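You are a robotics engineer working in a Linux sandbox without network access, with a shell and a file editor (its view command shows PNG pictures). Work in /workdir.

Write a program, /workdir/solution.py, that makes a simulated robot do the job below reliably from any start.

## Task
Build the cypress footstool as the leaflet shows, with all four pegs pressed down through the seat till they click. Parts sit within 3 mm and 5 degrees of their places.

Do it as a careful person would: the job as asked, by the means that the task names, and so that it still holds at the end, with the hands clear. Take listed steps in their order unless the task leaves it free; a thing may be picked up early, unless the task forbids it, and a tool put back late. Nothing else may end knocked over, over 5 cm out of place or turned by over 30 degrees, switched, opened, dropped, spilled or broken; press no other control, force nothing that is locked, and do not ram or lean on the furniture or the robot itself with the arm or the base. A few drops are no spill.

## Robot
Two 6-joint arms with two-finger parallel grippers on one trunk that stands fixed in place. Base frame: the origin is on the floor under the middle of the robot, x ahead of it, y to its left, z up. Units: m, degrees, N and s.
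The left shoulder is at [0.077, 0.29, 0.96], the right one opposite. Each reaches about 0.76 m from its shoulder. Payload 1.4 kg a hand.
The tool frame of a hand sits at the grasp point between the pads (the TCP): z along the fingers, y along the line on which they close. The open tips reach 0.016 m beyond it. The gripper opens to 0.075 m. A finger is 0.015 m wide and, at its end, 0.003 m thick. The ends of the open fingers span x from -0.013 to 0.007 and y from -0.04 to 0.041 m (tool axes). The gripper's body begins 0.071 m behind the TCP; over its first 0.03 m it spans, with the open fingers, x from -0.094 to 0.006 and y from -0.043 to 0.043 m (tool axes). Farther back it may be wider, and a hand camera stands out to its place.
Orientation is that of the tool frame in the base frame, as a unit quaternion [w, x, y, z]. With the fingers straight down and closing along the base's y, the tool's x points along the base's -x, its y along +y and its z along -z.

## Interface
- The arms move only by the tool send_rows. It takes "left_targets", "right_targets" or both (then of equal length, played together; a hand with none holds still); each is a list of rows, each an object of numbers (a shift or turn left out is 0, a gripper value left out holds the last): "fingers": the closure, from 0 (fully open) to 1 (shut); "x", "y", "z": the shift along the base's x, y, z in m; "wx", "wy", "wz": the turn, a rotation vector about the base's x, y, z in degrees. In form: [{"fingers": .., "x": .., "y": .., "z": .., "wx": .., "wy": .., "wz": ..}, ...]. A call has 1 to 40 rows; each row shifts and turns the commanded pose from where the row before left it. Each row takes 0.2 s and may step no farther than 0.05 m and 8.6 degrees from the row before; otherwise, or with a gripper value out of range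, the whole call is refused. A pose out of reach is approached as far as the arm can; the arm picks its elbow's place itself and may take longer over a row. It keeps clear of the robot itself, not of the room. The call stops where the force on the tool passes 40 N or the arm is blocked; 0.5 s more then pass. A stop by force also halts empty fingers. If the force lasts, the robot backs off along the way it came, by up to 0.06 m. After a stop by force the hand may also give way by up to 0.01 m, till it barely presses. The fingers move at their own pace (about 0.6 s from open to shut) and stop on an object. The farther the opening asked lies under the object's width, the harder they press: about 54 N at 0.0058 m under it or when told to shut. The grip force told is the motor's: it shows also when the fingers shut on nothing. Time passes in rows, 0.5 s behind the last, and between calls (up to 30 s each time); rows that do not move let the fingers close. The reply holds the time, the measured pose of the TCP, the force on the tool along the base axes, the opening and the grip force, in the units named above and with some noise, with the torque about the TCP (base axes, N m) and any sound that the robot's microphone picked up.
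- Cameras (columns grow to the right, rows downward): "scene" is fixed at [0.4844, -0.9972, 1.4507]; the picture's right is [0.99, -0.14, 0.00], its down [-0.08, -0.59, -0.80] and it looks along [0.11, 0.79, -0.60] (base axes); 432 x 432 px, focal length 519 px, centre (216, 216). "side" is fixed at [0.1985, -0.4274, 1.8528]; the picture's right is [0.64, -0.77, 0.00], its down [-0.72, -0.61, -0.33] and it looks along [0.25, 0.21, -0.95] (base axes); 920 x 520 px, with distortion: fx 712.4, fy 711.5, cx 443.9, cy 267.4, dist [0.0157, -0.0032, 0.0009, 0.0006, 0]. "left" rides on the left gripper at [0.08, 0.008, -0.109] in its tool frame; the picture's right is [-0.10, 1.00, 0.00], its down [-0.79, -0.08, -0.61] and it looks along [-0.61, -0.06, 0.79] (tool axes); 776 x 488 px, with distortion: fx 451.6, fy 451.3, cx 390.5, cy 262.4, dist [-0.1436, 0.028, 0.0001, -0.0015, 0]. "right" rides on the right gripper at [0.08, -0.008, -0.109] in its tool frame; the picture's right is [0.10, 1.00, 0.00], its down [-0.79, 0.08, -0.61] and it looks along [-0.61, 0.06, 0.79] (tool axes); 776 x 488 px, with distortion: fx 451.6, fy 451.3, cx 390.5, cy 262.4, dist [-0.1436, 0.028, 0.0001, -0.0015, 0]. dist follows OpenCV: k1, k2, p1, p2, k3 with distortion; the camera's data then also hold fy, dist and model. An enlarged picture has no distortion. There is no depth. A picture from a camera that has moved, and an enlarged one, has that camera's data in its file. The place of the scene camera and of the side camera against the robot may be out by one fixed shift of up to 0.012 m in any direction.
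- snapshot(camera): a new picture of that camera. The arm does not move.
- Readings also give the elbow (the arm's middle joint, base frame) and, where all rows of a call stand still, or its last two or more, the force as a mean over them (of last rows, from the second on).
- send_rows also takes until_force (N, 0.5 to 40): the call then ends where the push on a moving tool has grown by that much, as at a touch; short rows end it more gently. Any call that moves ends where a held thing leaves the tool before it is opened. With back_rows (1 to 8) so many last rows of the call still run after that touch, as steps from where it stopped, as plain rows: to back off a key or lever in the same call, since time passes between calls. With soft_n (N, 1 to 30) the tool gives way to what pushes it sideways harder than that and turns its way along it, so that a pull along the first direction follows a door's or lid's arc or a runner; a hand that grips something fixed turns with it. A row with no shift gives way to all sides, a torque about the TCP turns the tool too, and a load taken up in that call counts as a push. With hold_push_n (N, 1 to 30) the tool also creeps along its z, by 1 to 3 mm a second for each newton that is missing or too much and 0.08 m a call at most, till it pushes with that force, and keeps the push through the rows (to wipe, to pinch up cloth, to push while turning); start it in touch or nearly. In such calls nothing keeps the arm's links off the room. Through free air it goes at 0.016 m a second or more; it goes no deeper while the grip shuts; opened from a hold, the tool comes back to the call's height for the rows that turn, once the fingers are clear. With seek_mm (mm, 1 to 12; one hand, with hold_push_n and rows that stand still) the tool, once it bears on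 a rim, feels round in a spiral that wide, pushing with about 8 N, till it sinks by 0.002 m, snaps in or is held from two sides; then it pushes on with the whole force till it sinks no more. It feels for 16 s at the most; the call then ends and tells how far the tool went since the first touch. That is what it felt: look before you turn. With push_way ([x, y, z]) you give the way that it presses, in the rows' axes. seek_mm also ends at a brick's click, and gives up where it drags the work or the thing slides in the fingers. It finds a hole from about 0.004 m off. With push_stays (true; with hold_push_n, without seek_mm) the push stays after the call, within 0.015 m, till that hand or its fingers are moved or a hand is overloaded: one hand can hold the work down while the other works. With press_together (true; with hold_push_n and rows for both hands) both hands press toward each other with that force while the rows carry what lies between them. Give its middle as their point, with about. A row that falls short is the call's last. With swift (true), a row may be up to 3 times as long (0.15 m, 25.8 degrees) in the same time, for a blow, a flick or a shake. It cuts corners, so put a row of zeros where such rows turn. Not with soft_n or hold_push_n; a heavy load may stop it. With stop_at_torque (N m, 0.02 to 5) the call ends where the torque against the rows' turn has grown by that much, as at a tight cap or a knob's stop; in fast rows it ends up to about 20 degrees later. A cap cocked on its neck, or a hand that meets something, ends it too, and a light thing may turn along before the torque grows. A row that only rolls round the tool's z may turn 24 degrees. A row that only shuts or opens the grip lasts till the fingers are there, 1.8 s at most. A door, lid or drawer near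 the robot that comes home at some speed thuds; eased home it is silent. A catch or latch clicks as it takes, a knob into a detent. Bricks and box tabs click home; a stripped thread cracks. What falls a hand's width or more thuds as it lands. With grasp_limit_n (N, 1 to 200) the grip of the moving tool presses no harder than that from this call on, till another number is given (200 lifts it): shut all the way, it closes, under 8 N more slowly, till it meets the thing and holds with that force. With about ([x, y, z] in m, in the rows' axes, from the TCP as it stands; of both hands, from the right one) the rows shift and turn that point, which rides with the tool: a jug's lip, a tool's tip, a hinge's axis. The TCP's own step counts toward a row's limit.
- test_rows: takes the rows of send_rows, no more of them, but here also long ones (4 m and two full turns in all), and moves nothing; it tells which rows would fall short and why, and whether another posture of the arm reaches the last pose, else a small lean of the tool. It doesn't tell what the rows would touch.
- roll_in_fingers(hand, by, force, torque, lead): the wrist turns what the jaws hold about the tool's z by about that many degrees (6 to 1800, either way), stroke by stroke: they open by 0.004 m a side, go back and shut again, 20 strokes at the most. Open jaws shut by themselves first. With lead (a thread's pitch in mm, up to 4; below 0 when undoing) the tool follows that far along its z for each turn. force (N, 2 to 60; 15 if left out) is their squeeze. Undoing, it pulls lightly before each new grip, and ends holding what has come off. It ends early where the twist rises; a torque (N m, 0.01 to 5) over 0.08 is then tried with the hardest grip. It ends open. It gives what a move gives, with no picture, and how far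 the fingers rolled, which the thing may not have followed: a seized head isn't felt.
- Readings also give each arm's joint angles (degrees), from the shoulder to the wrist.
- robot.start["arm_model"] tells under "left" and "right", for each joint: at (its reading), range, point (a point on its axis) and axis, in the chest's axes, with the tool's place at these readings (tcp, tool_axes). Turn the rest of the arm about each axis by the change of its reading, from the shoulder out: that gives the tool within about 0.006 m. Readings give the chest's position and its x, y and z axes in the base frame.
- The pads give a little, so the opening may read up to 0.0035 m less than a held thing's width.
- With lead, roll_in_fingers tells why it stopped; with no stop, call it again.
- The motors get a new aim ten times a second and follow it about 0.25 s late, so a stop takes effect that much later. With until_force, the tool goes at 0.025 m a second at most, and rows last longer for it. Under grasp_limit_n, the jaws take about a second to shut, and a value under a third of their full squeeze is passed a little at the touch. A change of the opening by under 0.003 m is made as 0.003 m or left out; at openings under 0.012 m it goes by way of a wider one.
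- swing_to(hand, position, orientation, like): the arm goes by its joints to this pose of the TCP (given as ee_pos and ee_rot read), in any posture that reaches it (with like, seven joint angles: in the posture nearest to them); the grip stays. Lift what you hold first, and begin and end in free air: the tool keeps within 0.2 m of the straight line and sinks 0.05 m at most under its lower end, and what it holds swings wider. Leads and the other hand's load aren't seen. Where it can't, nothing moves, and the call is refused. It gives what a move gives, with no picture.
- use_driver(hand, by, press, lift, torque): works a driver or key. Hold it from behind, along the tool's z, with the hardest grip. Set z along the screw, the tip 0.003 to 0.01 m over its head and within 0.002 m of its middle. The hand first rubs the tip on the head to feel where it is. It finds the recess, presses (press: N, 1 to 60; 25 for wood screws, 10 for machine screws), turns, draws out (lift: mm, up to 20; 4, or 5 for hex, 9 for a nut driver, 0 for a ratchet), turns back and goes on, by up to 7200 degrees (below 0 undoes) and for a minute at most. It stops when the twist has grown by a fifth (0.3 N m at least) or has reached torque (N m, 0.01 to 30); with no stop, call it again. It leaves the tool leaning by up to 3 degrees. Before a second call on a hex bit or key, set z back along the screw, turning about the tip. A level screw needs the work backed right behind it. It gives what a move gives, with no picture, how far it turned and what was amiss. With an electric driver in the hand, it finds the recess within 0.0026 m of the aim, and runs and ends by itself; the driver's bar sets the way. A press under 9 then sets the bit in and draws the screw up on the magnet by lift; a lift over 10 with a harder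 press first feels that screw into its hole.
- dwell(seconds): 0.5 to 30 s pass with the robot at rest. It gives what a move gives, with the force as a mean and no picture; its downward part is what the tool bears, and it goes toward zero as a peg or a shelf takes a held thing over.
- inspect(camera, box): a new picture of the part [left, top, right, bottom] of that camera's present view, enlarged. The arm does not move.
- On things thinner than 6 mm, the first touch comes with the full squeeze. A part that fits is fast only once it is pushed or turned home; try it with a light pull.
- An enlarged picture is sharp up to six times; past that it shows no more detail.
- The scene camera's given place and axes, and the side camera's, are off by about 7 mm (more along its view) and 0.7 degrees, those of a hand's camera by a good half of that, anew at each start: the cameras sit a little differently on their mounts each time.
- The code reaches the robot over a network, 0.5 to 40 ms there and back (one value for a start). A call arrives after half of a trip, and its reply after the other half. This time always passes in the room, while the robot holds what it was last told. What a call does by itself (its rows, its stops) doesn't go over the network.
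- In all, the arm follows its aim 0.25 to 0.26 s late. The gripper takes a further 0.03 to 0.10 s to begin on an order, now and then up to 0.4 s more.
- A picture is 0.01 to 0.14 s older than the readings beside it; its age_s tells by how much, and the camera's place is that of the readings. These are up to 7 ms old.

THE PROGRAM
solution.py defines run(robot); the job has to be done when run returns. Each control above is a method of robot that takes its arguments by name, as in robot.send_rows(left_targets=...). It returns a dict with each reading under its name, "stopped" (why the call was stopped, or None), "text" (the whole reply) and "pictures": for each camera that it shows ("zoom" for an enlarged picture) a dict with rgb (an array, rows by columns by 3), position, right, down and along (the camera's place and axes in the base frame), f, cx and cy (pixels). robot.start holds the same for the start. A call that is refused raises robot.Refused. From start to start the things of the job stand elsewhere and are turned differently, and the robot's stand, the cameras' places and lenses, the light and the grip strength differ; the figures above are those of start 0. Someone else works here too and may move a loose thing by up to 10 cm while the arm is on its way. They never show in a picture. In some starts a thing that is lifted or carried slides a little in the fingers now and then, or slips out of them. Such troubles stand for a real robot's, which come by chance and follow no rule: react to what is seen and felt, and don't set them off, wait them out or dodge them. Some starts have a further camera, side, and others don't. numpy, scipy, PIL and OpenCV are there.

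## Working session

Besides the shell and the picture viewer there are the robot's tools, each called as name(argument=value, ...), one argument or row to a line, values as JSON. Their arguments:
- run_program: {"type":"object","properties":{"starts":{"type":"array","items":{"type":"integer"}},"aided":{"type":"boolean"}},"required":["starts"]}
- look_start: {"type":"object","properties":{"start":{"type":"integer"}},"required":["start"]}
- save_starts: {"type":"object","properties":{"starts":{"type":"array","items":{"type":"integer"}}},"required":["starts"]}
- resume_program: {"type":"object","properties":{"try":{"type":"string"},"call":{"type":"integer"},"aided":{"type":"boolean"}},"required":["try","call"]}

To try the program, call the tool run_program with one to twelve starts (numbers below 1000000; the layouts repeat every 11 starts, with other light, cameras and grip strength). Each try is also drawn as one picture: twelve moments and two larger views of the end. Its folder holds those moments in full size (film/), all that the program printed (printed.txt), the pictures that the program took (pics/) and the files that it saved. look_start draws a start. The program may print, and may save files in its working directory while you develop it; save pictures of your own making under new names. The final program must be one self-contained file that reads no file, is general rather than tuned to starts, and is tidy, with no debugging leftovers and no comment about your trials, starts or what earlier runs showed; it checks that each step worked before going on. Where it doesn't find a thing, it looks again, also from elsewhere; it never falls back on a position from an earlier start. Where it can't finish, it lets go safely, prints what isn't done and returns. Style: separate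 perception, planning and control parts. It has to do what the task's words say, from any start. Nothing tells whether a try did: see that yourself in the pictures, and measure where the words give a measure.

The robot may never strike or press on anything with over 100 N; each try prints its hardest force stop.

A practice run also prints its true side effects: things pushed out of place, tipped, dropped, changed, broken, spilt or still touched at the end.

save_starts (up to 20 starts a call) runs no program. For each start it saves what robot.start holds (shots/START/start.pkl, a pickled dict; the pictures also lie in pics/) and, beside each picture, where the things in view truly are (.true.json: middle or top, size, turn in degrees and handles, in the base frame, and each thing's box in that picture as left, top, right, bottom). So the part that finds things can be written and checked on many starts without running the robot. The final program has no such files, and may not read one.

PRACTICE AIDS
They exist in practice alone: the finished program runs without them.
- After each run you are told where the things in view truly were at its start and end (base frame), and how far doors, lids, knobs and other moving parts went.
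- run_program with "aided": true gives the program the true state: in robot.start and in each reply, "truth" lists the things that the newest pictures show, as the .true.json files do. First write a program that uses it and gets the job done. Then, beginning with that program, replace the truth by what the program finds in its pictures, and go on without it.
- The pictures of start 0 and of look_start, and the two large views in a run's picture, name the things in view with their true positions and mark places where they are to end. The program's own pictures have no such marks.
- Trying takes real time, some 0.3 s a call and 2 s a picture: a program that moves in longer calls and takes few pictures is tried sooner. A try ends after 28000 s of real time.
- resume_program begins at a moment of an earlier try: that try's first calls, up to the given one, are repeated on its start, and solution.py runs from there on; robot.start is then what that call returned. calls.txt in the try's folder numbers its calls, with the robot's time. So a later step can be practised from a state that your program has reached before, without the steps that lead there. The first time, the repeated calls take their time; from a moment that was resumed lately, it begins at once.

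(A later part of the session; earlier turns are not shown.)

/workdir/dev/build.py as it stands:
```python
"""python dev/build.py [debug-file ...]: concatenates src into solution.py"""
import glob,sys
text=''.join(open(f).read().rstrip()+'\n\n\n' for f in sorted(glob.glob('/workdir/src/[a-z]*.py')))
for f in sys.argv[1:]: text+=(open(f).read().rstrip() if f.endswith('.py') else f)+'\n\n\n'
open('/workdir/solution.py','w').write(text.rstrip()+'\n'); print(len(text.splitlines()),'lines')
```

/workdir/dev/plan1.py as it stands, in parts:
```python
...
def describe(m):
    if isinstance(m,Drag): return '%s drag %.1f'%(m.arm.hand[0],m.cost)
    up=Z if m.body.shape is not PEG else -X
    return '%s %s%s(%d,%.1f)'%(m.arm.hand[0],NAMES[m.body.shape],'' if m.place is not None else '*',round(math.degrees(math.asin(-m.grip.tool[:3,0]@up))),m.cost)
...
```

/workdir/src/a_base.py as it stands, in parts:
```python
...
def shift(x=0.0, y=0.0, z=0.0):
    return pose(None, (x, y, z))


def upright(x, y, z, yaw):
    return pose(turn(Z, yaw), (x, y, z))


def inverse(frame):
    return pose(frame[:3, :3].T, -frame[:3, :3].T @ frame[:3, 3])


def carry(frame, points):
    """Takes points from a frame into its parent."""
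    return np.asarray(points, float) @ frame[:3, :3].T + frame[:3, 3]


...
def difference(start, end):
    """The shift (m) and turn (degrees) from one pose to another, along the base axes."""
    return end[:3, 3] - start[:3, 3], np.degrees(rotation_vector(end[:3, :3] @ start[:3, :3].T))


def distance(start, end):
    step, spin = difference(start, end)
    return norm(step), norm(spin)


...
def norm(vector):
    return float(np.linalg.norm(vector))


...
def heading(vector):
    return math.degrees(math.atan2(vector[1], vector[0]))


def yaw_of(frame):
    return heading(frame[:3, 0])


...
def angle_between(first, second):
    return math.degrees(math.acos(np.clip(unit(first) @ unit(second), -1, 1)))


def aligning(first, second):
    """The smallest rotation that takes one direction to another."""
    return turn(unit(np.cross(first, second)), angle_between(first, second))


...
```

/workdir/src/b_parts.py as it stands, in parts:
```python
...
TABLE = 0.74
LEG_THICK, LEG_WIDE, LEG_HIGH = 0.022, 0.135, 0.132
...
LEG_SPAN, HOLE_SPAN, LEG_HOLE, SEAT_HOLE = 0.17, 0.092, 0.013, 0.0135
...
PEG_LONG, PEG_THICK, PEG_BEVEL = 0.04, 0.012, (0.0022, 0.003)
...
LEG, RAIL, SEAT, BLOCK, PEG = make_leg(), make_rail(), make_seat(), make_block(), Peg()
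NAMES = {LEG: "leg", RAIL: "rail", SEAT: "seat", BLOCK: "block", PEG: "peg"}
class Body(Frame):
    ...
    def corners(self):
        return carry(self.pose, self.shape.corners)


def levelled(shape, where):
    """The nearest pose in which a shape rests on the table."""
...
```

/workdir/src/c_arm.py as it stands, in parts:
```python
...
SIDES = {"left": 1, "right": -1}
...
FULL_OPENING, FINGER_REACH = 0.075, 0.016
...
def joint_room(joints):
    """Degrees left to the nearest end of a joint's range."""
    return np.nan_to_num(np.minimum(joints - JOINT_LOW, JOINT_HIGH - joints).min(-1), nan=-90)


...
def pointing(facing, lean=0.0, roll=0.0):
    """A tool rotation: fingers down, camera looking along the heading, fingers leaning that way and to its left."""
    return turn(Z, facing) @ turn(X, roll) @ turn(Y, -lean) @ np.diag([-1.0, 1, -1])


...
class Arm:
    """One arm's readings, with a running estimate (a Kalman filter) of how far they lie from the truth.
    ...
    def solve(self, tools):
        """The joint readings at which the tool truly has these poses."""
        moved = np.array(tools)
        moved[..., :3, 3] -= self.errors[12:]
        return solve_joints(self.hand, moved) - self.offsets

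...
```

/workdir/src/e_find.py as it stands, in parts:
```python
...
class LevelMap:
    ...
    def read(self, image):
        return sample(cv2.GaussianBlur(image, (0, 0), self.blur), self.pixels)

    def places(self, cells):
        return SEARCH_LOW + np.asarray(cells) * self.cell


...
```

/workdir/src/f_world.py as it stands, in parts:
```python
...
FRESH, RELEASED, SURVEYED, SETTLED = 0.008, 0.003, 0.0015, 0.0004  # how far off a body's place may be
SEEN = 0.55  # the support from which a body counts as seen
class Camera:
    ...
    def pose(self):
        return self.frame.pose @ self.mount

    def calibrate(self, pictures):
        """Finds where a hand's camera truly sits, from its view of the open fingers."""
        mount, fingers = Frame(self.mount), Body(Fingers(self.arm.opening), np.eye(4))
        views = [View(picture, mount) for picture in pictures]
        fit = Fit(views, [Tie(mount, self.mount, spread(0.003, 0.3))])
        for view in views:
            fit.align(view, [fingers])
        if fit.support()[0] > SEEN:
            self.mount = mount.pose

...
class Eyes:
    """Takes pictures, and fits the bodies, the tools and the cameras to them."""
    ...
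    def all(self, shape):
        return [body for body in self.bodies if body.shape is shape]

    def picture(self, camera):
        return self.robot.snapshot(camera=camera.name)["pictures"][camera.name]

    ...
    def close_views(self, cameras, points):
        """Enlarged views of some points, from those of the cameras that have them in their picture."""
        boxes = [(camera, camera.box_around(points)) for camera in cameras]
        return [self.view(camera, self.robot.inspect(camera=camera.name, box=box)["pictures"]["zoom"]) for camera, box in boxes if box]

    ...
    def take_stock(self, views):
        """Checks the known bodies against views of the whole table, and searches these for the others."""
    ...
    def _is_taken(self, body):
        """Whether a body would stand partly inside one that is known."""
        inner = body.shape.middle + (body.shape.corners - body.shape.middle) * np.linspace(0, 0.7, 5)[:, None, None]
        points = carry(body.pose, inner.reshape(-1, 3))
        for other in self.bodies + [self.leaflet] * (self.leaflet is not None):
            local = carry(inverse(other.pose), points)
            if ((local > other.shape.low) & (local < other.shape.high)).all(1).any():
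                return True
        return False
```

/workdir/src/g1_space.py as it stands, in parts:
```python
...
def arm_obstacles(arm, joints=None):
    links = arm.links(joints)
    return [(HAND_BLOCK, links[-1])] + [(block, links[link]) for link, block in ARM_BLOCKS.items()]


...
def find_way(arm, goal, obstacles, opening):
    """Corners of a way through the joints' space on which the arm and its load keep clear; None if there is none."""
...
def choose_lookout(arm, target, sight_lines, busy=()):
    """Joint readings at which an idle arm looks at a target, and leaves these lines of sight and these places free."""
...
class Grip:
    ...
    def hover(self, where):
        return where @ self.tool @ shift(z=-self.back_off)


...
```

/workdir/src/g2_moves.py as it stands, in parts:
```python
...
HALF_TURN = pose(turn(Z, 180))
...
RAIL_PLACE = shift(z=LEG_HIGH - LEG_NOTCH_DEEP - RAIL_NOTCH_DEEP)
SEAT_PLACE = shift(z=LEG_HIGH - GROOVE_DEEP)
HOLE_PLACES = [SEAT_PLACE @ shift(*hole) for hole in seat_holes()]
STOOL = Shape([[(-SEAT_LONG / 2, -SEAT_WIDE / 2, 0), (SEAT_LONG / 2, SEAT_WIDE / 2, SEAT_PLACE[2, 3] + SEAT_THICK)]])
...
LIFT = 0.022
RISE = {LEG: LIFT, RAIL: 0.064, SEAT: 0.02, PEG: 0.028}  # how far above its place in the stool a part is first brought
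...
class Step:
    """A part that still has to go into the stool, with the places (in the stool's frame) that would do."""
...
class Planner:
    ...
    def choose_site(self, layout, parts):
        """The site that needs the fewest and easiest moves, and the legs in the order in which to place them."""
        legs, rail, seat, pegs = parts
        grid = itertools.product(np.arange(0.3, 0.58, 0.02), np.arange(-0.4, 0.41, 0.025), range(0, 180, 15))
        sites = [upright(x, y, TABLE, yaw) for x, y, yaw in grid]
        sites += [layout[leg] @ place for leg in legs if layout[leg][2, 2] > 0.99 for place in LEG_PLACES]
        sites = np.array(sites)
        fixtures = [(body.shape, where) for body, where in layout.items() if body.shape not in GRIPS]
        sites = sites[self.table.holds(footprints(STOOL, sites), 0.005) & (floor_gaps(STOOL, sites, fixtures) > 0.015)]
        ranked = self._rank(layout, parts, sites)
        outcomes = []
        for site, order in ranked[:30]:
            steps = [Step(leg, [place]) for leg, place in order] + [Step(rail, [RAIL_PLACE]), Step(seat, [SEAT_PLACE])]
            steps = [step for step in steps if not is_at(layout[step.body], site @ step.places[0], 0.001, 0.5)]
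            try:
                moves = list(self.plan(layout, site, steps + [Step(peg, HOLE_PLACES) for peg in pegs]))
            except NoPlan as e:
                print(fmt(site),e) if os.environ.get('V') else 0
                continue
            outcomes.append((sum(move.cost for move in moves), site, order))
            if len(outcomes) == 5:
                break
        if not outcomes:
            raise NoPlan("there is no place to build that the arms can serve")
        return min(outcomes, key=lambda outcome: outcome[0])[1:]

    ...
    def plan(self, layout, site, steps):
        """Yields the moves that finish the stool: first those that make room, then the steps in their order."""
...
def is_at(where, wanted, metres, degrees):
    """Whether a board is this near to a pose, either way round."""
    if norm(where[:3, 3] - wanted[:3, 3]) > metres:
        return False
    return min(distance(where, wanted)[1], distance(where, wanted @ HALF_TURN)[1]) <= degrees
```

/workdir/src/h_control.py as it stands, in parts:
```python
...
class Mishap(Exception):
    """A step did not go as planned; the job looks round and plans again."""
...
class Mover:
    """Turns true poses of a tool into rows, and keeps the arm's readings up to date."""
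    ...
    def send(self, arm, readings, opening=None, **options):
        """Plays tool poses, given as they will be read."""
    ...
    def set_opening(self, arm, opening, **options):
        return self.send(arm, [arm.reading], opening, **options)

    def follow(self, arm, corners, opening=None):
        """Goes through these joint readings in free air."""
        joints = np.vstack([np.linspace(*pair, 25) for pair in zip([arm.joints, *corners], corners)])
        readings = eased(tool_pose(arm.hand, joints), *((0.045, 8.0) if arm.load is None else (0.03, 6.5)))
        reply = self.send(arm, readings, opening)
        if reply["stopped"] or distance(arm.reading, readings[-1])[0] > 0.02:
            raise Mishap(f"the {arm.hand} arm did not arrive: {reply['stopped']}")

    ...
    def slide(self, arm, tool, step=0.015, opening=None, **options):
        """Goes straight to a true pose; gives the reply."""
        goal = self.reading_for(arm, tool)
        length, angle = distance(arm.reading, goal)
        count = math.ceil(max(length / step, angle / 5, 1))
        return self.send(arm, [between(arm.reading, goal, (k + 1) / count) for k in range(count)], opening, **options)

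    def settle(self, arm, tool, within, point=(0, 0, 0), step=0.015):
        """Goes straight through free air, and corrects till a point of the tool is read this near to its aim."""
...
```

```bash
cd /workdir && cat > src/g3_stool.py <<'EOF'
# ======================================================================================
# Planning, third part: how far the stool has come.
# ======================================================================================

LEG_FIT, PART_FIT, SEAT_FIT = (0.0009, 0.5), (0.0025, 2.0), 0.0014  # m and degrees


def facing_like(where, wanted):
    """A board's pose, or the same turned half round, whichever is nearer to another pose."""
    return where if where[:3, 0] @ wanted[:3, 0] > 0 else where @ HALF_TURN


def laid_over(start, points, targets):
    """The upright pose near start that brings points (in its frame) nearest to their targets."""
    points = carry(start, points)
    here, there = points - points.mean(0), targets - targets.mean(0)
    yaw = heading([(here * there)[:, :2].sum(), np.cross(here, there)[:, 2].sum()])
    return upright(*targets.mean(0)[:2], 0, yaw) @ shift(*-points.mean(0)[:2]) @ start


def peg_depth(peg, hole):
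    """How far a peg's lower end is down a hole; None if it does not stand in it."""
    local = inverse(hole) @ peg.pose
    end = local[:3, 3] - local[:3, 2] * np.sign(local[2, 2]) * PEG_LONG / 2
    return -end[2] if abs(local[2, 2]) > 0.95 and norm(end[:2]) < 0.005 and -0.05 < end[2] < 0.001 else None


class Stool:
    """The boards in the order in which they go in, with their places; the stool's frame follows those that are in."""

    def __init__(self, site, order, rail, seat):
        self.site = site
        self.boards = [*order, (rail, RAIL_PLACE), (seat, SEAT_PLACE)]
        self.built = []

    def frame(self, shape):
        """The stool's frame as it matters to the next part of this shape."""
        poses = [facing_like(body.pose, self.site) for body in self.built]
        if len(poses) == 4:
            return poses[3] @ inverse(SEAT_PLACE)
        if len(poses) < 2:
            return levelled(LEG, poses[0]) @ inverse(self.boards[0][1]) if poses else self.site
        half_span = 0.01 if shape is RAIL else HOLE_SPAN / 2
        marks = np.array([(0, side * half_span, LEG_HIGH) for side in (-1, 1)])
        return laid_over(self.site, np.vstack([carry(place, marks) for _, place in self.boards[:2]]),
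                         np.vstack([carry(where, marks) for where in poses[:2]]))

    def review(self):
        """Finds which boards are in their places."""
        self.built = []
        for k, (body, place) in enumerate(self.boards):
            wanted = self.frame(body.shape) @ place
            if k == 0:
                fits = is_at(body.pose, wanted, 0.012, 5) and body.pose[2, 2] > 0.999
            elif k == 1:
                fits = is_at(body.pose, wanted, *(PART_FIT if self.boards[2][0].middle[2] > TABLE + 0.09 else LEG_FIT))
            else:
                fits = is_at(body.pose, wanted, *PART_FIT)
            if not fits:
                break
            self.built.append(body)
        self.site = levelled(STOOL, self.frame(SEAT))

    def holes(self):
        return [self.frame(PEG) @ place for place in HOLE_PLACES]

    def filling(self, pegs):
        """Which peg stands in which hole, by the hole's number."""
        holes = self.holes() if len(self.built) == 4 else []
        return {k: peg for k, hole in enumerate(holes) for peg in pegs if peg_depth(peg, hole) is not None}

    def steps(self, pegs):
        filling = self.filling(pegs)
        free = [place for k, place in enumerate(HOLE_PLACES) if k not in filling]
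        return [Step(body, [place]) for body, place in self.boards[len(self.built):]] + \
            [Step(peg, free) for peg in pegs if peg not in filling.values()]
EOF
cat > src/i_skills.py <<'EOF'
# ======================================================================================
# Control, second part: what a hand does with a part.
# ======================================================================================


def squared_to_pads(shape, in_hand, grip):
    """Where a part lies in the hand once the pads have shut on it."""
    if shape is PEG and grip.width == PEG_THICK:
        rotation = aligning(in_hand[:3, 2], in_hand[:3, 2] * [1, 0, 1])
    else:
        normal = in_hand[:3, :3] @ grip.tool[:3, 1] if shape is not PEG else in_hand[:3, 2]
        rotation = aligning(normal, Y * np.sign(normal[1]))
    squared = pose(rotation) @ in_hand
    squared[1, 3] = 0
    return squared


def raised(where, height):
    return shift(z=height) @ where


class Hands:
    def __init__(self, robot, arms, eyes):
        self.arms, self.eyes, self.mover = arms, eyes, Mover(robot)

    def other(self, arm):
        return self.arms[arm is self.arms[0]]

    def travel(self, arm, joints, opening=None):
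        obstacles = [(body.shape, body.pose) for body in self.eyes.solids() if body is not arm.load] + arm_obstacles(self.other(arm))
        way = find_way(arm, joints, obstacles, max(arm.opening, opening or 0)) if joint_room(joints) > -5 else None
        if way is None:
            raise Mishap(f"the {arm.hand} arm finds no free way")
        self.mover.follow(arm, way, opening)

    def park(self, arm, target, watched, busy=()):
        """Takes an arm to where it sees a target and hides none of the watched points from the fixed cameras."""
        lines = [(camera.pose[:3, 3], point) for camera in self.eyes.fixed for point in watched]
        joints = choose_lookout(arm, target, lines, busy)
        if np.abs(joints - arm.joints).max() > 6:
            self.travel(arm, joints, FULL_OPENING)

    def look(self, arm, focus, close=None):
        """Looks at some bodies with a hand's own camera, and with the others too if close gives points to enlarge."""
        views = [self.eyes.view(self.eyes.on_hand[arm])]
        if close is not None:
            views += self.eyes.close_views([self.eyes.on_hand[self.other(arm)], *self.eyes.fixed], close)
        supports = self.eyes.track(views, focus)
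        for body in focus:
            if supports.get(body, (0, 0))[0] < SEEN:
                raise Mishap(f"the {NAMES[body.shape]} is not where it was expected")

    def take(self, arm, body, grip):
        self.travel(arm, arm.solve(raised(grip.hover(body.pose), 0.005)), grip.opening)
        self.eyes.unsure(body, RELEASED)
        self.look(arm, [body])
        self.mover.settle(arm, grip.hover(body.pose), 0.002)
        self.mover.settle(arm, raised(body.pose @ grip.tool, 0.004), 0.001)
        self.look(arm, [body])
        self.mover.settle(arm, body.pose @ grip.tool, 0.0006)
        self.mover.set_opening(arm, 0.0)
        if abs(arm.opening - grip.width + 0.001) > 0.004:
            raise Mishap(f"the fingers did not shut on the {NAMES[body.shape]}")
        arm.load, arm.in_hand = body, squared_to_pads(body.shape, inverse(arm.tool.pose) @ body.pose, grip)
        self.mover.settle(arm, raised(arm.tool.pose, LIFT if body.on_table else RISE[body.shape]), 0.004)

    def steer(self, arm, wanted, within, step=0.015):
        """Moves the load to a pose."""
        self.mover.settle(arm, wanted @ inverse(arm.in_hand), within, arm.in_hand[:3, 3], step)

    def line_up(self, arm, aim, focus, close, within, tries=4):
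        """Brings the load to the pose that aim gives, looking and correcting till it is seen there."""
        for _ in range(tries):
            self.steer(arm, aim(), 0.0004)
            self.eyes.unsure(arm.load, SURVEYED)
            self.look(arm, focus, close)
            errors = arm.load.corners - carry(aim(), arm.load.shape.corners)
            if np.linalg.norm(errors * [1, 1, 0.4], axis=1).max() < within:
                break

    def let_go(self, arm, grip):
        body = arm.load
        self.mover.set_opening(arm, grip.opening)
        arm.load = None
        body.on_table = body.corners[:, 2].min() < TABLE + 0.01
        self.eyes.unsure(body, RELEASED)
        self.mover.settle(arm, arm.tool.pose @ shift(z=-grip.back_off), 0.005)

    def bring(self, arm, wanted):
        self.travel(arm, arm.solve(wanted @ inverse(arm.in_hand)))
        self.eyes.unsure(arm.load, RELEASED)

    def put_down(self, arm, grip, goal):
        body = arm.load
        self.bring(arm, raised(goal, LIFT))
        self.look(arm, [body])
        self.steer(arm, raised(goal, 0.004), 0.001)
        self.mover.slide(arm, raised(goal, -0.002) @ inverse(arm.in_hand), 0.003)
        self.let_go(arm, grip)
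        self.look(arm, [body])

    def fit_in(self, arm, grip, aim, built):
        """Puts the load into the stool, at the pose that aim gives."""
        body = arm.load
        close = np.vstack([carry(raised(aim(), height), body.shape.corners) for height in (0, RISE[body.shape])] +
                          [part.corners for part in built if body.shape is not PEG])
        if body.shape is PEG:
            close = aim()[:3, 3] + 0.05 * np.vstack([np.eye(3), -np.eye(3)])
        self.bring(arm, raised(aim(), RISE[body.shape]))
        self.look(arm, [body], close)
        for height, within in {LEG: [(0.003, 0.0005)], RAIL: [(0.035, 0.001), (0.01, 0.001)], SEAT: [(0.007, 0.0008)], PEG: [(0.015, 0.001)]}[body.shape]:
            self.line_up(arm, lambda: raised(aim(), height), [body], close, within)
        self.mover.send(arm, [raised(arm.reading, -(body.pose[2, 3] - aim()[2, 3] + 0.002) * k / 4) for k in (1, 2, 3, 4)])
        self.look(arm, [body], close)
        self.let_go(arm, grip)
        self.look(arm, [body], close)

    def press(self, arm, peg, hole, rotation):
        top = carry(hole, Z * (PEG_LONG - peg_depth(peg, hole)))
        tip = np.array([0, 0, FINGER_REACH])
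        tool = pose(rotation, top - rotation @ tip)
        close = top + 0.05 * np.vstack([np.eye(3), -np.eye(3)])
        self.travel(arm, arm.solve(raised(tool, 0.02)), 0.0)
        self.look(arm, [peg], close)
        top = carry(hole, Z * (PEG_LONG - peg_depth(peg, hole)))
        tool = pose(rotation, top - rotation @ tip)
        self.mover.settle(arm, raised(tool, 0.004), 0.0006)
        rise = top[2] - hole[2, 3]
        reply = self.mover.send(arm, [raised(arm.reading, -0.004 * k) for k in range(1, int((rise + 0.016) / 0.004))], until_force=30)
        self.mover.settle(arm, raised(tool, 0.02), 0.004)
        peg.pose = raised(peg.pose, -rise)
        self.eyes.unsure(peg, FRESH)
        self.look(arm, [], close)
EOF
cat > src/j_job.py <<'EOF'
# ======================================================================================
# The job.
# ======================================================================================

MOST_MOVES = 40
TABLE_POINTS = [(x, y, TABLE + 0.02) for x in (0.35, 0.5, 0.65) for y in (-0.4, -0.2, 0, 0.2, 0.4)]


class Job:
    def __init__(self, robot):
        self.robot = robot
        self.arms = [Arm(hand, robot.start) for hand in SIDES]
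        self.eyes = Eyes(robot, self.arms)
        self.hands = Hands(robot, self.arms, self.eyes)
        self.planner = self.stool = None
        self.pressed = set()

    def wake(self):
        for arm in self.arms:
            if arm.tool.pose[2, 3] < 0.99:
                self.hands.mover.slide(arm, raised(arm.tool.pose, 0.99 - arm.tool.pose[2, 3]), 0.03)
            self.hands.park(arm, np.array([0.47, SIDES[arm.hand] * 0.2, TABLE]), TABLE_POINTS)
        views = [self.eyes.view(camera) for camera in self.eyes.fixed]
        for camera in self.eyes.on_hand.values():
            picture = self.eyes.picture(camera)
            camera.calibrate([picture, self.robot.start["pictures"][camera.name]])
            views.append(self.eyes.view(camera, picture))
        self.eyes.take_stock(views)
        self.planner = Planner(self.arms, self.eyes.table)
        rail, seat = self.eyes.all(RAIL)[0], self.eyes.all(SEAT)[0]
        site, order = self.planner.choose_site(self.layout(), (self.eyes.all(LEG), rail, seat, self.eyes.all(PEG)))
        self.stool = Stool(site, order, rail, seat)

    def layout(self):
        return {body: body.pose for body in self.eyes.solids()}

    def advance(self):
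        """Makes the next move; False if none is left."""
        stool, pegs = self.stool, self.eyes.all(PEG)
        stool.review()
        for k, peg in stool.filling(pegs).items():
            if peg not in self.pressed:
                hole = stool.holes()[k]
                arm = min(self.arms, key=lambda arm: abs(hole[1, 3] - arm.tool.pose[1, 3]))
                self.hands.press(arm, peg, hole, pointing(heading(hole[:2, 3] - [0.06, SIDES[arm.hand] * 0.3])))
                self.pressed.add(peg)
                return True
        steps = stool.steps(pegs)
        if not steps:
            return False
        move = next(self.planner.plan(self.layout(), stool.site, steps))
        arm, body = move.arm, move.body
        middle = carry(move.goal, body.shape.middle)
        self.hands.park(self.hands.other(arm), middle, [middle], [body.middle, middle])
        self.hands.take(arm, body, move.grip)
        if move.place is None:
            self.hands.put_down(arm, move.grip, move.goal)
        else:
            in_stool = inverse(stool.site) @ move.goal
            self.hands.fit_in(arm, move.grip, lambda: stool.frame(body.shape) @ in_stool, stool.built)
        return True

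    def finish(self):
        while self.advance():
            pass
EOF
cat > src/z_main.py <<'EOF'
def run(robot):
    job = Job(robot)
    job.wake()
    job.finish()
EOF
python - <<'EOF'
s=open('/workdir/src/f_world.py').read()
s=s.replace('''    def picture(self, camera):''','''    def solids(self):
        return self.bodies + [self.leaflet] * (self.leaflet is not None)

    def unsure(self, body, metres):
        self.doubts[body] = max(self.doubts[body], metres)

    def picture(self, camera):''')
s=s.replace("for other in self.bodies + [self.leaflet] * (self.leaflet is not None):","for other in self.solids():")
open('/workdir/src/f_world.py','w').write(s)
s=open('/workdir/src/g2_moves.py').read()
s=s.replace('''            except NoPlan as e:
                print(fmt(site),e) if os.environ.get('V') else 0
''','''            except NoPlan:
''')
open('/workdir/src/g2_moves.py','w').write(s)
EOF
cat > dev/debug.py <<'EOF'
# ---- development harness: logs, checkpoints; never part of the final program
import pickle, io, os, time, traceback
SHARED = dict(LEG=LEG, RAIL=RAIL, SEAT=SEAT, BLOCK=BLOCK, PEG=PEG, STOOL=STOOL)
class Dbg: call = 0; job = None; log = None; truth = None; clock = 0; shot = {}
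def say(*a):
    if Dbg.log: print(*a, file=Dbg.log, flush=True)
    else: print(*a)
def f_(v, k=1, d=1): return '[' + ' '.join('%.*f' % (d, x * k) for x in v) + ']'
def fp(T): return '%s y%.1f t%.1f' % (f_(T[:3, 3], 1000), yaw_of(T), angle_between(T[:3, 2], Z))
class Saver(pickle.Pickler):
    def persistent_id(s, o):
        if isinstance(o, Spy): return 'robot'
        if isinstance(o, Shape): return next((k for k, v in SHARED.items() if v is o), None)
    def reducer_override(s, o):
        if isinstance(o, type) and globals().get(o.__name__) is o and o.__module__ == Arm.__module__: return _cls, (o.__name__,)
        if o is _cls: return str, ('_cls',)
        return NotImplemented
def _cls(name): return globals()[name]
def plain(o, memo):
    """Object graph -> plain data, so that it loads under changed code."""
    if isinstance(o, Spy): return ('robot',)
    for k, v in SHARED.items():
        if o is v: return ('shape', k)
    if isinstance(o, Planner): return ('planner',)
    if isinstance(o, (list, set, tuple)): return (type(o).__name__, [plain(x, memo) for x in o])
    if isinstance(o, dict): return ('dict', [(plain(k, memo), plain(v, memo)) for k, v in o.items()])
    if globals().get(type(o).__name__) is type(o) and hasattr(o, '__dict__'):
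        if id(o) in memo: return ('ref', id(o))
        memo[id(o)] = o
        return ('obj', id(o), type(o).__name__, [(k, plain(v, memo)) for k, v in vars(o).items()])
    return ('val', o)
def unplain(p, robot, memo):
    k = p[0]
    if k == 'robot': return robot
    if k == 'shape': return SHARED[p[1]]
    if k == 'planner': return None
    if k in ('list', 'set', 'tuple'): return {'list': list, 'set': set, 'tuple': tuple}[k](unplain(x, robot, memo) for x in p[1])
    if k == 'dict': return {unplain(a, robot, memo): unplain(b, robot, memo) for a, b in p[1]}
    if k == 'ref': return memo[p[1]]
    if k == 'obj':
        o = memo[p[1]] = object.__new__(globals()[p[2]])
        for name, v in p[3]: setattr(o, name, unplain(v, robot, memo))
        return o
    return p[1]
def save_state(name, extra=None):
    os.makedirs('ck', exist_ok=True)
    pickle.dump(plain((Dbg.job, extra), {}), open('ck/%s.pkl' % name, 'wb'))
def load_state(path, robot):
    job, extra = unplain(pickle.load(open(path, 'rb')), robot, {})
    if job.eyes.table is not None: job.planner = Planner(job.arms, job.eyes.table)
    return job, extra
class Spy:
    def __init__(s, robot): s._r = robot; s.start = robot.start; s.Refused = robot.Refused
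    def __getattr__(s, name):
        def call(**kw):
            r = getattr(s._r, name)(**kw); Dbg.call += 1; Dbg.clock = r.get('clock', Dbg.clock)
            if 'truth' in r and r['pictures']: Dbg.truth = r['truth']
            for p in r['pictures'].values(): p['call'] = Dbg.call
            if name in ('snapshot', 'inspect'): return r
            hand = next((h for h in SIDES if h + '_targets' in kw), None); line = '%d %.0fs %s' % (Dbg.call, Dbg.clock, name)
            if hand:
                rows = kw[hand + '_targets']; tot = np.array([[w.get(k, 0) for k in ('x', 'y', 'z', 'wx', 'wy', 'wz')] for w in rows]).sum(0)
                arm = next(a for a in Dbg.job.arms if a.hand == hand); now = np.array(r[hand + '_ee_pos'])
                line = '%d %.0fs %s n%d cmd%s %.1fd got%s F%s w%.1f g%.0f %s' % (Dbg.call, Dbg.clock, hand[0], len(rows), f_(tot[:3], 1000), norm(tot[3:]), f_(now - arm.reading[:3, 3], 1000),
                        f_(r[hand + '_contact_force'], 1, 0), r[hand + '_width'] * 1000, r[hand + '_finger_force'], {k: v for k, v in kw.items() if 'targets' not in k} or '')
            known = ('clock', 'left_', 'right_', 'chest ', 'truth')
            more = [l for l in r['text'].splitlines() if not l.startswith(known)]
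            say('  ', line, 'STOP ' + str(r['stopped']) if r['stopped'] else '', ' | '.join(more)[:300], [k for k in r if not k.startswith(known) and k not in ('stopped', 'text', 'pictures')] or '')
            return r
        return call
def truth_error(body):
    best = None
    for t in Dbg.truth or []:
        if NAMES[body.shape] in t['name']:
            d = body.middle - t['centre']
            if best is None or norm(d) < norm(best[0]): best = d, t
    return best
_view, _track = Eyes.view, Eyes.track
def view(self, camera, picture=None):
    picture = picture or self.picture(camera); v = _view(self, camera, picture); v.call = picture.get('call'); return v
def track(self, views, focus=(), *more, **kw):
    if Dbg.log: save_state('look%d' % Dbg.call, ([(v.camera, v.call) for v in views], list(focus), more, kw))
    before = {b: b.pose for b in self.bodies}; tools = [a.tool.pose for a in self.arms]; t0 = time.process_time()
    out = _track(self, views, focus, *more, **kw)
    text = []
    for b, (share, n) in out.items():
        d, a = difference(before[b], b.pose)
        text.append('%s%s %.2f/%d' % (NAMES[b.shape][0].upper() if b in focus else NAMES[b.shape][0], '*' * any(x.load is b for x in self.arms), share, n) + (' d%s %.1f' % (f_(d, 1000), norm(a)) if b in focus and len(focus) < 4 else ''))
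    say(' look', Dbg.call, ''.join(v.camera.name[0] if v.camera.arm else v.camera.name[1] for v in views), '%.1fs' % (time.process_time() - t0), ' '.join(text), 'tool',
        *['%s%s %.1f' % (a.hand[0], f_(difference(t, a.tool.pose)[0], 1000), distance(t, a.tool.pose)[1]) for a, t in zip(self.arms, tools) if distance(t, a.tool.pose)[0] > 1e-5])
    return out
Eyes.view, Eyes.track = view, track
def traced(cls, name, describe=lambda *a, **k: ''):
    inner = getattr(cls, name)
    def outer(self, *a, **k):
        say(name, *[x.hand if isinstance(x, Arm) else NAMES[x.shape] + ' ' + fp(x.pose) if isinstance(x, Body) else '' for x in a], describe(self, *a, **k))
        return inner(self, *a, **k)
    setattr(cls, name, outer)
for _n in ('park', 'take', 'let_go', 'put_down', 'fit_in', 'press', 'drag', 'recover'):
    if hasattr(Hands, _n): traced(Hands, _n)
_advance = Job.advance
def advance(self):
    save_state('move%d' % Dbg.call); s = self.stool
    if s:
        s.review(); back = inverse(s.site)
        say('== advance at call', Dbg.call, '%.0fs' % Dbg.clock, 'site', fp(s.site), 'built', len(s.built), *[NAMES[b.shape] + fp(inverse(p) @ back @ facing_like(b.pose, s.site)) for b, p in s.boards if norm(b.pose[:3, 3] - (s.site @ p)[:3, 3]) < 0.02],
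            {k: round(peg_depth(p, s.holes()[k]) * 1000, 1) for k, p in s.filling(self.eyes.all(PEG)).items()} or '')
    if Dbg.call >= globals().get('LAST_CALL', 1e9) or (s and len(s.built) >= globals().get('LAST_BUILT', 9)): raise SystemExit
    return _advance(self)
Job.advance = advance
_init = Job.__init__
def init(self, robot): Dbg.job = self; _init(self, robot)
Job.__init__ = init
_run = run
def run(robot):
    Dbg.log = open('log.txt', 'w'); spy = Spy(robot); Dbg.call = 0
    try:
        if 'RESUME' in globals():
            Dbg.call = int(RESUME.rstrip('.pkl').split('move')[-1]); job, _ = load_state(RESUME, spy); Dbg.job = job
            globals().get('resumed', Job.finish)(job)
        else: _run(spy)
    except SystemExit: pass
    except Exception:
        say(traceback.format_exc()); print(traceback.format_exc()[-400:])
    print('calls', Dbg.call, 'clock', Dbg.clock)
EOF
python - <<'EOF'
s=open('/workdir/dev/debug.py').read()
a=s.index('class Saver'); b=s.index('def plain')
open('/workdir/dev/debug.py','w').write(s[:a]+s[b:])
EOF
python dev/build.py dev/debug.py "LAST_BUILT=4" && python -c "import solution"
```

```text
2307 lines
```

```bash
cd /workdir && python dev/build.py dev/debug.py
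```

```text
2304 lines
```

run_program(
  starts=[10,2,6,7],
)

```text
start 10: the program ran to its end; ended at 80 s after 85 calls; force stops 0; side effects: bs leg1 is still touched; picture: runs/006_start10/film.png
truly, at the start (base frame, m): footstool leg middle [0.521, 0.057, 0.806], turned -98.0 degrees; footstool leg middle [0.422, -0.211, 0.806], turned -88.0 degrees; footstool rail middle [0.588, -0.306, 0.762], turned 120.0 degrees; footstool seat middle [0.606, 0.213, 0.751], turned 170.0 degrees; cherry peg middle [0.388, 0.178, 0.746], turned 103.0 degrees; cherry peg middle [0.403, 0.287, 0.746], turned -136.0 degrees; cherry peg middle [0.312, 0.377, 0.746], turned 170.0 degrees; cherry peg middle [0.406, 0.007, 0.746], turned 15.0 degrees
truly, at the end (base frame, m): footstool leg middle [0.52, 0.058, 0.825], turned -98.0 degrees; footstool leg middle [0.461, -0.145, 0.806], turned 0.0 degrees; footstool rail middle [0.588, -0.306, 0.762], turned 120.0 degrees; footstool seat middle [0.606, 0.213, 0.751], turned 170.0 degrees; cherry peg middle [0.388, 0.178, 0.746], turned 103.0 degrees; cherry peg middle [0.403, 0.287, 0.746], turned -136.0 degrees; cherry peg middle [0.312, 0.377, 0.746], turned 170.0 degrees; cherry peg middle [0.406, 0.007, 0.746], turned 15.0 degrees; cypress footstool leaflet middle [0.799, -0.201, 0.873], turned -90.0 degrees
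solution.py", line 2009, in travel
    way = find_way(arm, joints, obstacles, max(arm.opening, opening or 0)) if joint_room(joints) > -5 else None
          ~~~~~~~~^^^^^^^^^^^^^^^^^^^^^^^^^^^^^^^^^^^^^^^^^^^^^^^^^^^^^^^^
  File "solution.py", line 1374, in find_way
    leaving += [corner] * leaves
               ~~~~~~~~~^~~~~~~~
TypeError: can't multiply sequence by non-int of type 'numpy.bool'

calls 85 clock 80.5

start 2: the program ran to its end; ended at 35 s after 21 calls; force stops 0; side effects: bs peg2 is still touched; picture: runs/006_start2/film.png
truly, at the start (base frame, m): footstool leg middle [0.593, 0.04, 0.806], turned -109.0 degrees; footstool leg middle [0.504, -0.146, 0.806], turned -62.0 degrees; footstool rail middle [0.586, -0.267, 0.762], turned -155.0 degrees; footstool seat middle [0.556, 0.342, 0.751], turned -45.0 degrees; cherry peg middle [0.538, 0.145, 0.746], turned 24.0 degrees; cherry peg middle [0.394, -0.002, 0.746], turned -38.0 degrees; cherry peg middle [0.453, -0.008, 0.746], turned -53.0 degrees; cherry peg middle [0.396, -0.159, 0.746], turned -46.0 degrees
truly, at the end (base frame, m): footstool leg middle [0.593, 0.04, 0.806], turned -109.0 degrees; footstool leg middle [0.504, -0.146, 0.806], turned -62.0 degrees; footstool rail middle [0.586, -0.267, 0.762], turned -155.0 degrees; footstool seat middle [0.556, 0.342, 0.751], turned -45.0 degrees; cherry peg middle [0.538, 0.145, 0.746], turned 24.0 degrees; cherry peg middle [0.394, -0.001, 0.769], turned -38.0 degrees; cherry peg middle [0.453, -0.008, 0.746], turned -53.0 degrees; cherry peg middle [0.396, -0.159, 0.746], turned -46.0 degrees
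solution.py", line 2009, in travel
    way = find_way(arm, joints, obstacles, max(arm.opening, opening or 0)) if joint_room(joints) > -5 else None
          ~~~~~~~~^^^^^^^^^^^^^^^^^^^^^^^^^^^^^^^^^^^^^^^^^^^^^^^^^^^^^^^^
  File "solution.py", line 1374, in find_way
    leaving += [corner] * leaves
               ~~~~~~~~~^~~~~~~~
TypeError: can't multiply sequence by non-int of type 'numpy.bool'

calls 21 clock 34.7

start 6: the program ran to its end; ended at 61 s after 66 calls; force stops 0; side effects: none; picture: runs/006_start6/film.png
truly, at the start (base frame, m): footstool leg middle [0.576, 0.153, 0.806], turned -79.0 degrees; footstool leg middle [0.576, -0.06, 0.806], turned -80.0 degrees; footstool rail middle [0.491, -0.221, 0.762], turned -167.0 degrees; footstool seat middle [0.619, 0.396, 0.751], turned 137.0 degrees; cherry peg middle [0.437, 0.272, 0.746], turned 163.0 degrees; cherry peg middle [0.356, 0.081, 0.746], turned 122.0 degrees; cherry peg middle [0.435, 0.494, 0.746], turned 144.0 degrees; cherry peg middle [0.421, 0.375, 0.746], turned -106.0 degrees
truly, at the end (base frame, m): footstool leg middle [0.576, 0.153, 0.806], turned -79.0 degrees; footstool leg middle [0.503, -0.066, 0.806], turned -90.0 degrees; footstool rail middle [0.491, -0.221, 0.762], turned -167.0 degrees; footstool seat middle [0.619, 0.396, 0.751], turned 137.0 degrees; cherry peg middle [0.437, 0.272, 0.746], turned 163.0 degrees; cherry peg middle [0.356, 0.081, 0.746], turned 122.0 degrees; cherry peg middle [0.435, 0.494, 0.746], turned 144.0 degrees; cherry peg middle [0.421, 0.375, 0.746], turned -106.0 degrees; cypress footstool leaflet middle [0.829, -0.091, 0.873], turned -92.0 degrees
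solution.py", line 2009, in travel
    way = find_way(arm, joints, obstacles, max(arm.opening, opening or 0)) if joint_room(joints) > -5 else None
          ~~~~~~~~^^^^^^^^^^^^^^^^^^^^^^^^^^^^^^^^^^^^^^^^^^^^^^^^^^^^^^^^
  File "solution.py", line 1374, in find_way
    leaving += [corner] * leaves
               ~~~~~~~~~^~~~~~~~
TypeError: can't multiply sequence by non-int of type 'numpy.bool'

calls 66 clock 60.4

start 7: the program ran to its end; ended at 24 s after 7 calls; force stops 0; side effects: none; picture: runs/006_start7/film.png
truly, at the start (base frame, m): footstool leg middle [0.54, 0.049, 0.806], turned -119.0 degrees; footstool leg middle [0.469, -0.248, 0.806], turned -91.0 degrees; footstool rail middle [0.505, -0.387, 0.762], turned -17.0 degrees; footstool seat middle [0.613, 0.226, 0.751], turned -178.0 degrees; cherry peg middle [0.315, 0.247, 0.746], turned -144.0 degrees; cherry peg middle [0.386, 0.105, 0.746], turned -38.0 degrees; cherry peg middle [0.509, -0.079, 0.746], turned 160.0 degrees; cherry peg middle [0.393, -0.02, 0.746], turned 146.0 degrees
truly, at the end (base frame, m): footstool leg middle [0.54, 0.049, 0.806], turned -119.0 degrees; footstool leg middle [0.469, -0.248, 0.806], turned -91.0 degrees; footstool rail middle [0.505, -0.387, 0.762], turned -17.0 degrees; footstool seat middle [0.613, 0.226, 0.751], turned -178.0 degrees; cherry peg middle [0.315, 0.247, 0.746], turned -144.0 degrees; cherry peg middle [0.386, 0.105, 0.746], turned -38.0 degrees; cherry peg middle [0.509, -0.079, 0.746], turned 160.0 degrees; cherry peg middle [0.393, -0.02, 0.746], turned 146.0 degrees
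solution.py", line 2009, in travel
    way = find_way(arm, joints, obstacles, max(arm.opening, opening or 0)) if joint_room(joints) > -5 else None
          ~~~~~~~~^^^^^^^^^^^^^^^^^^^^^^^^^^^^^^^^^^^^^^^^^^^^^^^^^^^^^^^^
  File "solution.py", line 1374, in find_way
    leaving += [corner] * leaves
               ~~~~~~~~~^~~~~~~~
TypeError: can't multiply sequence by non-int of type 'numpy.bool'

calls 7 clock 24.0
```

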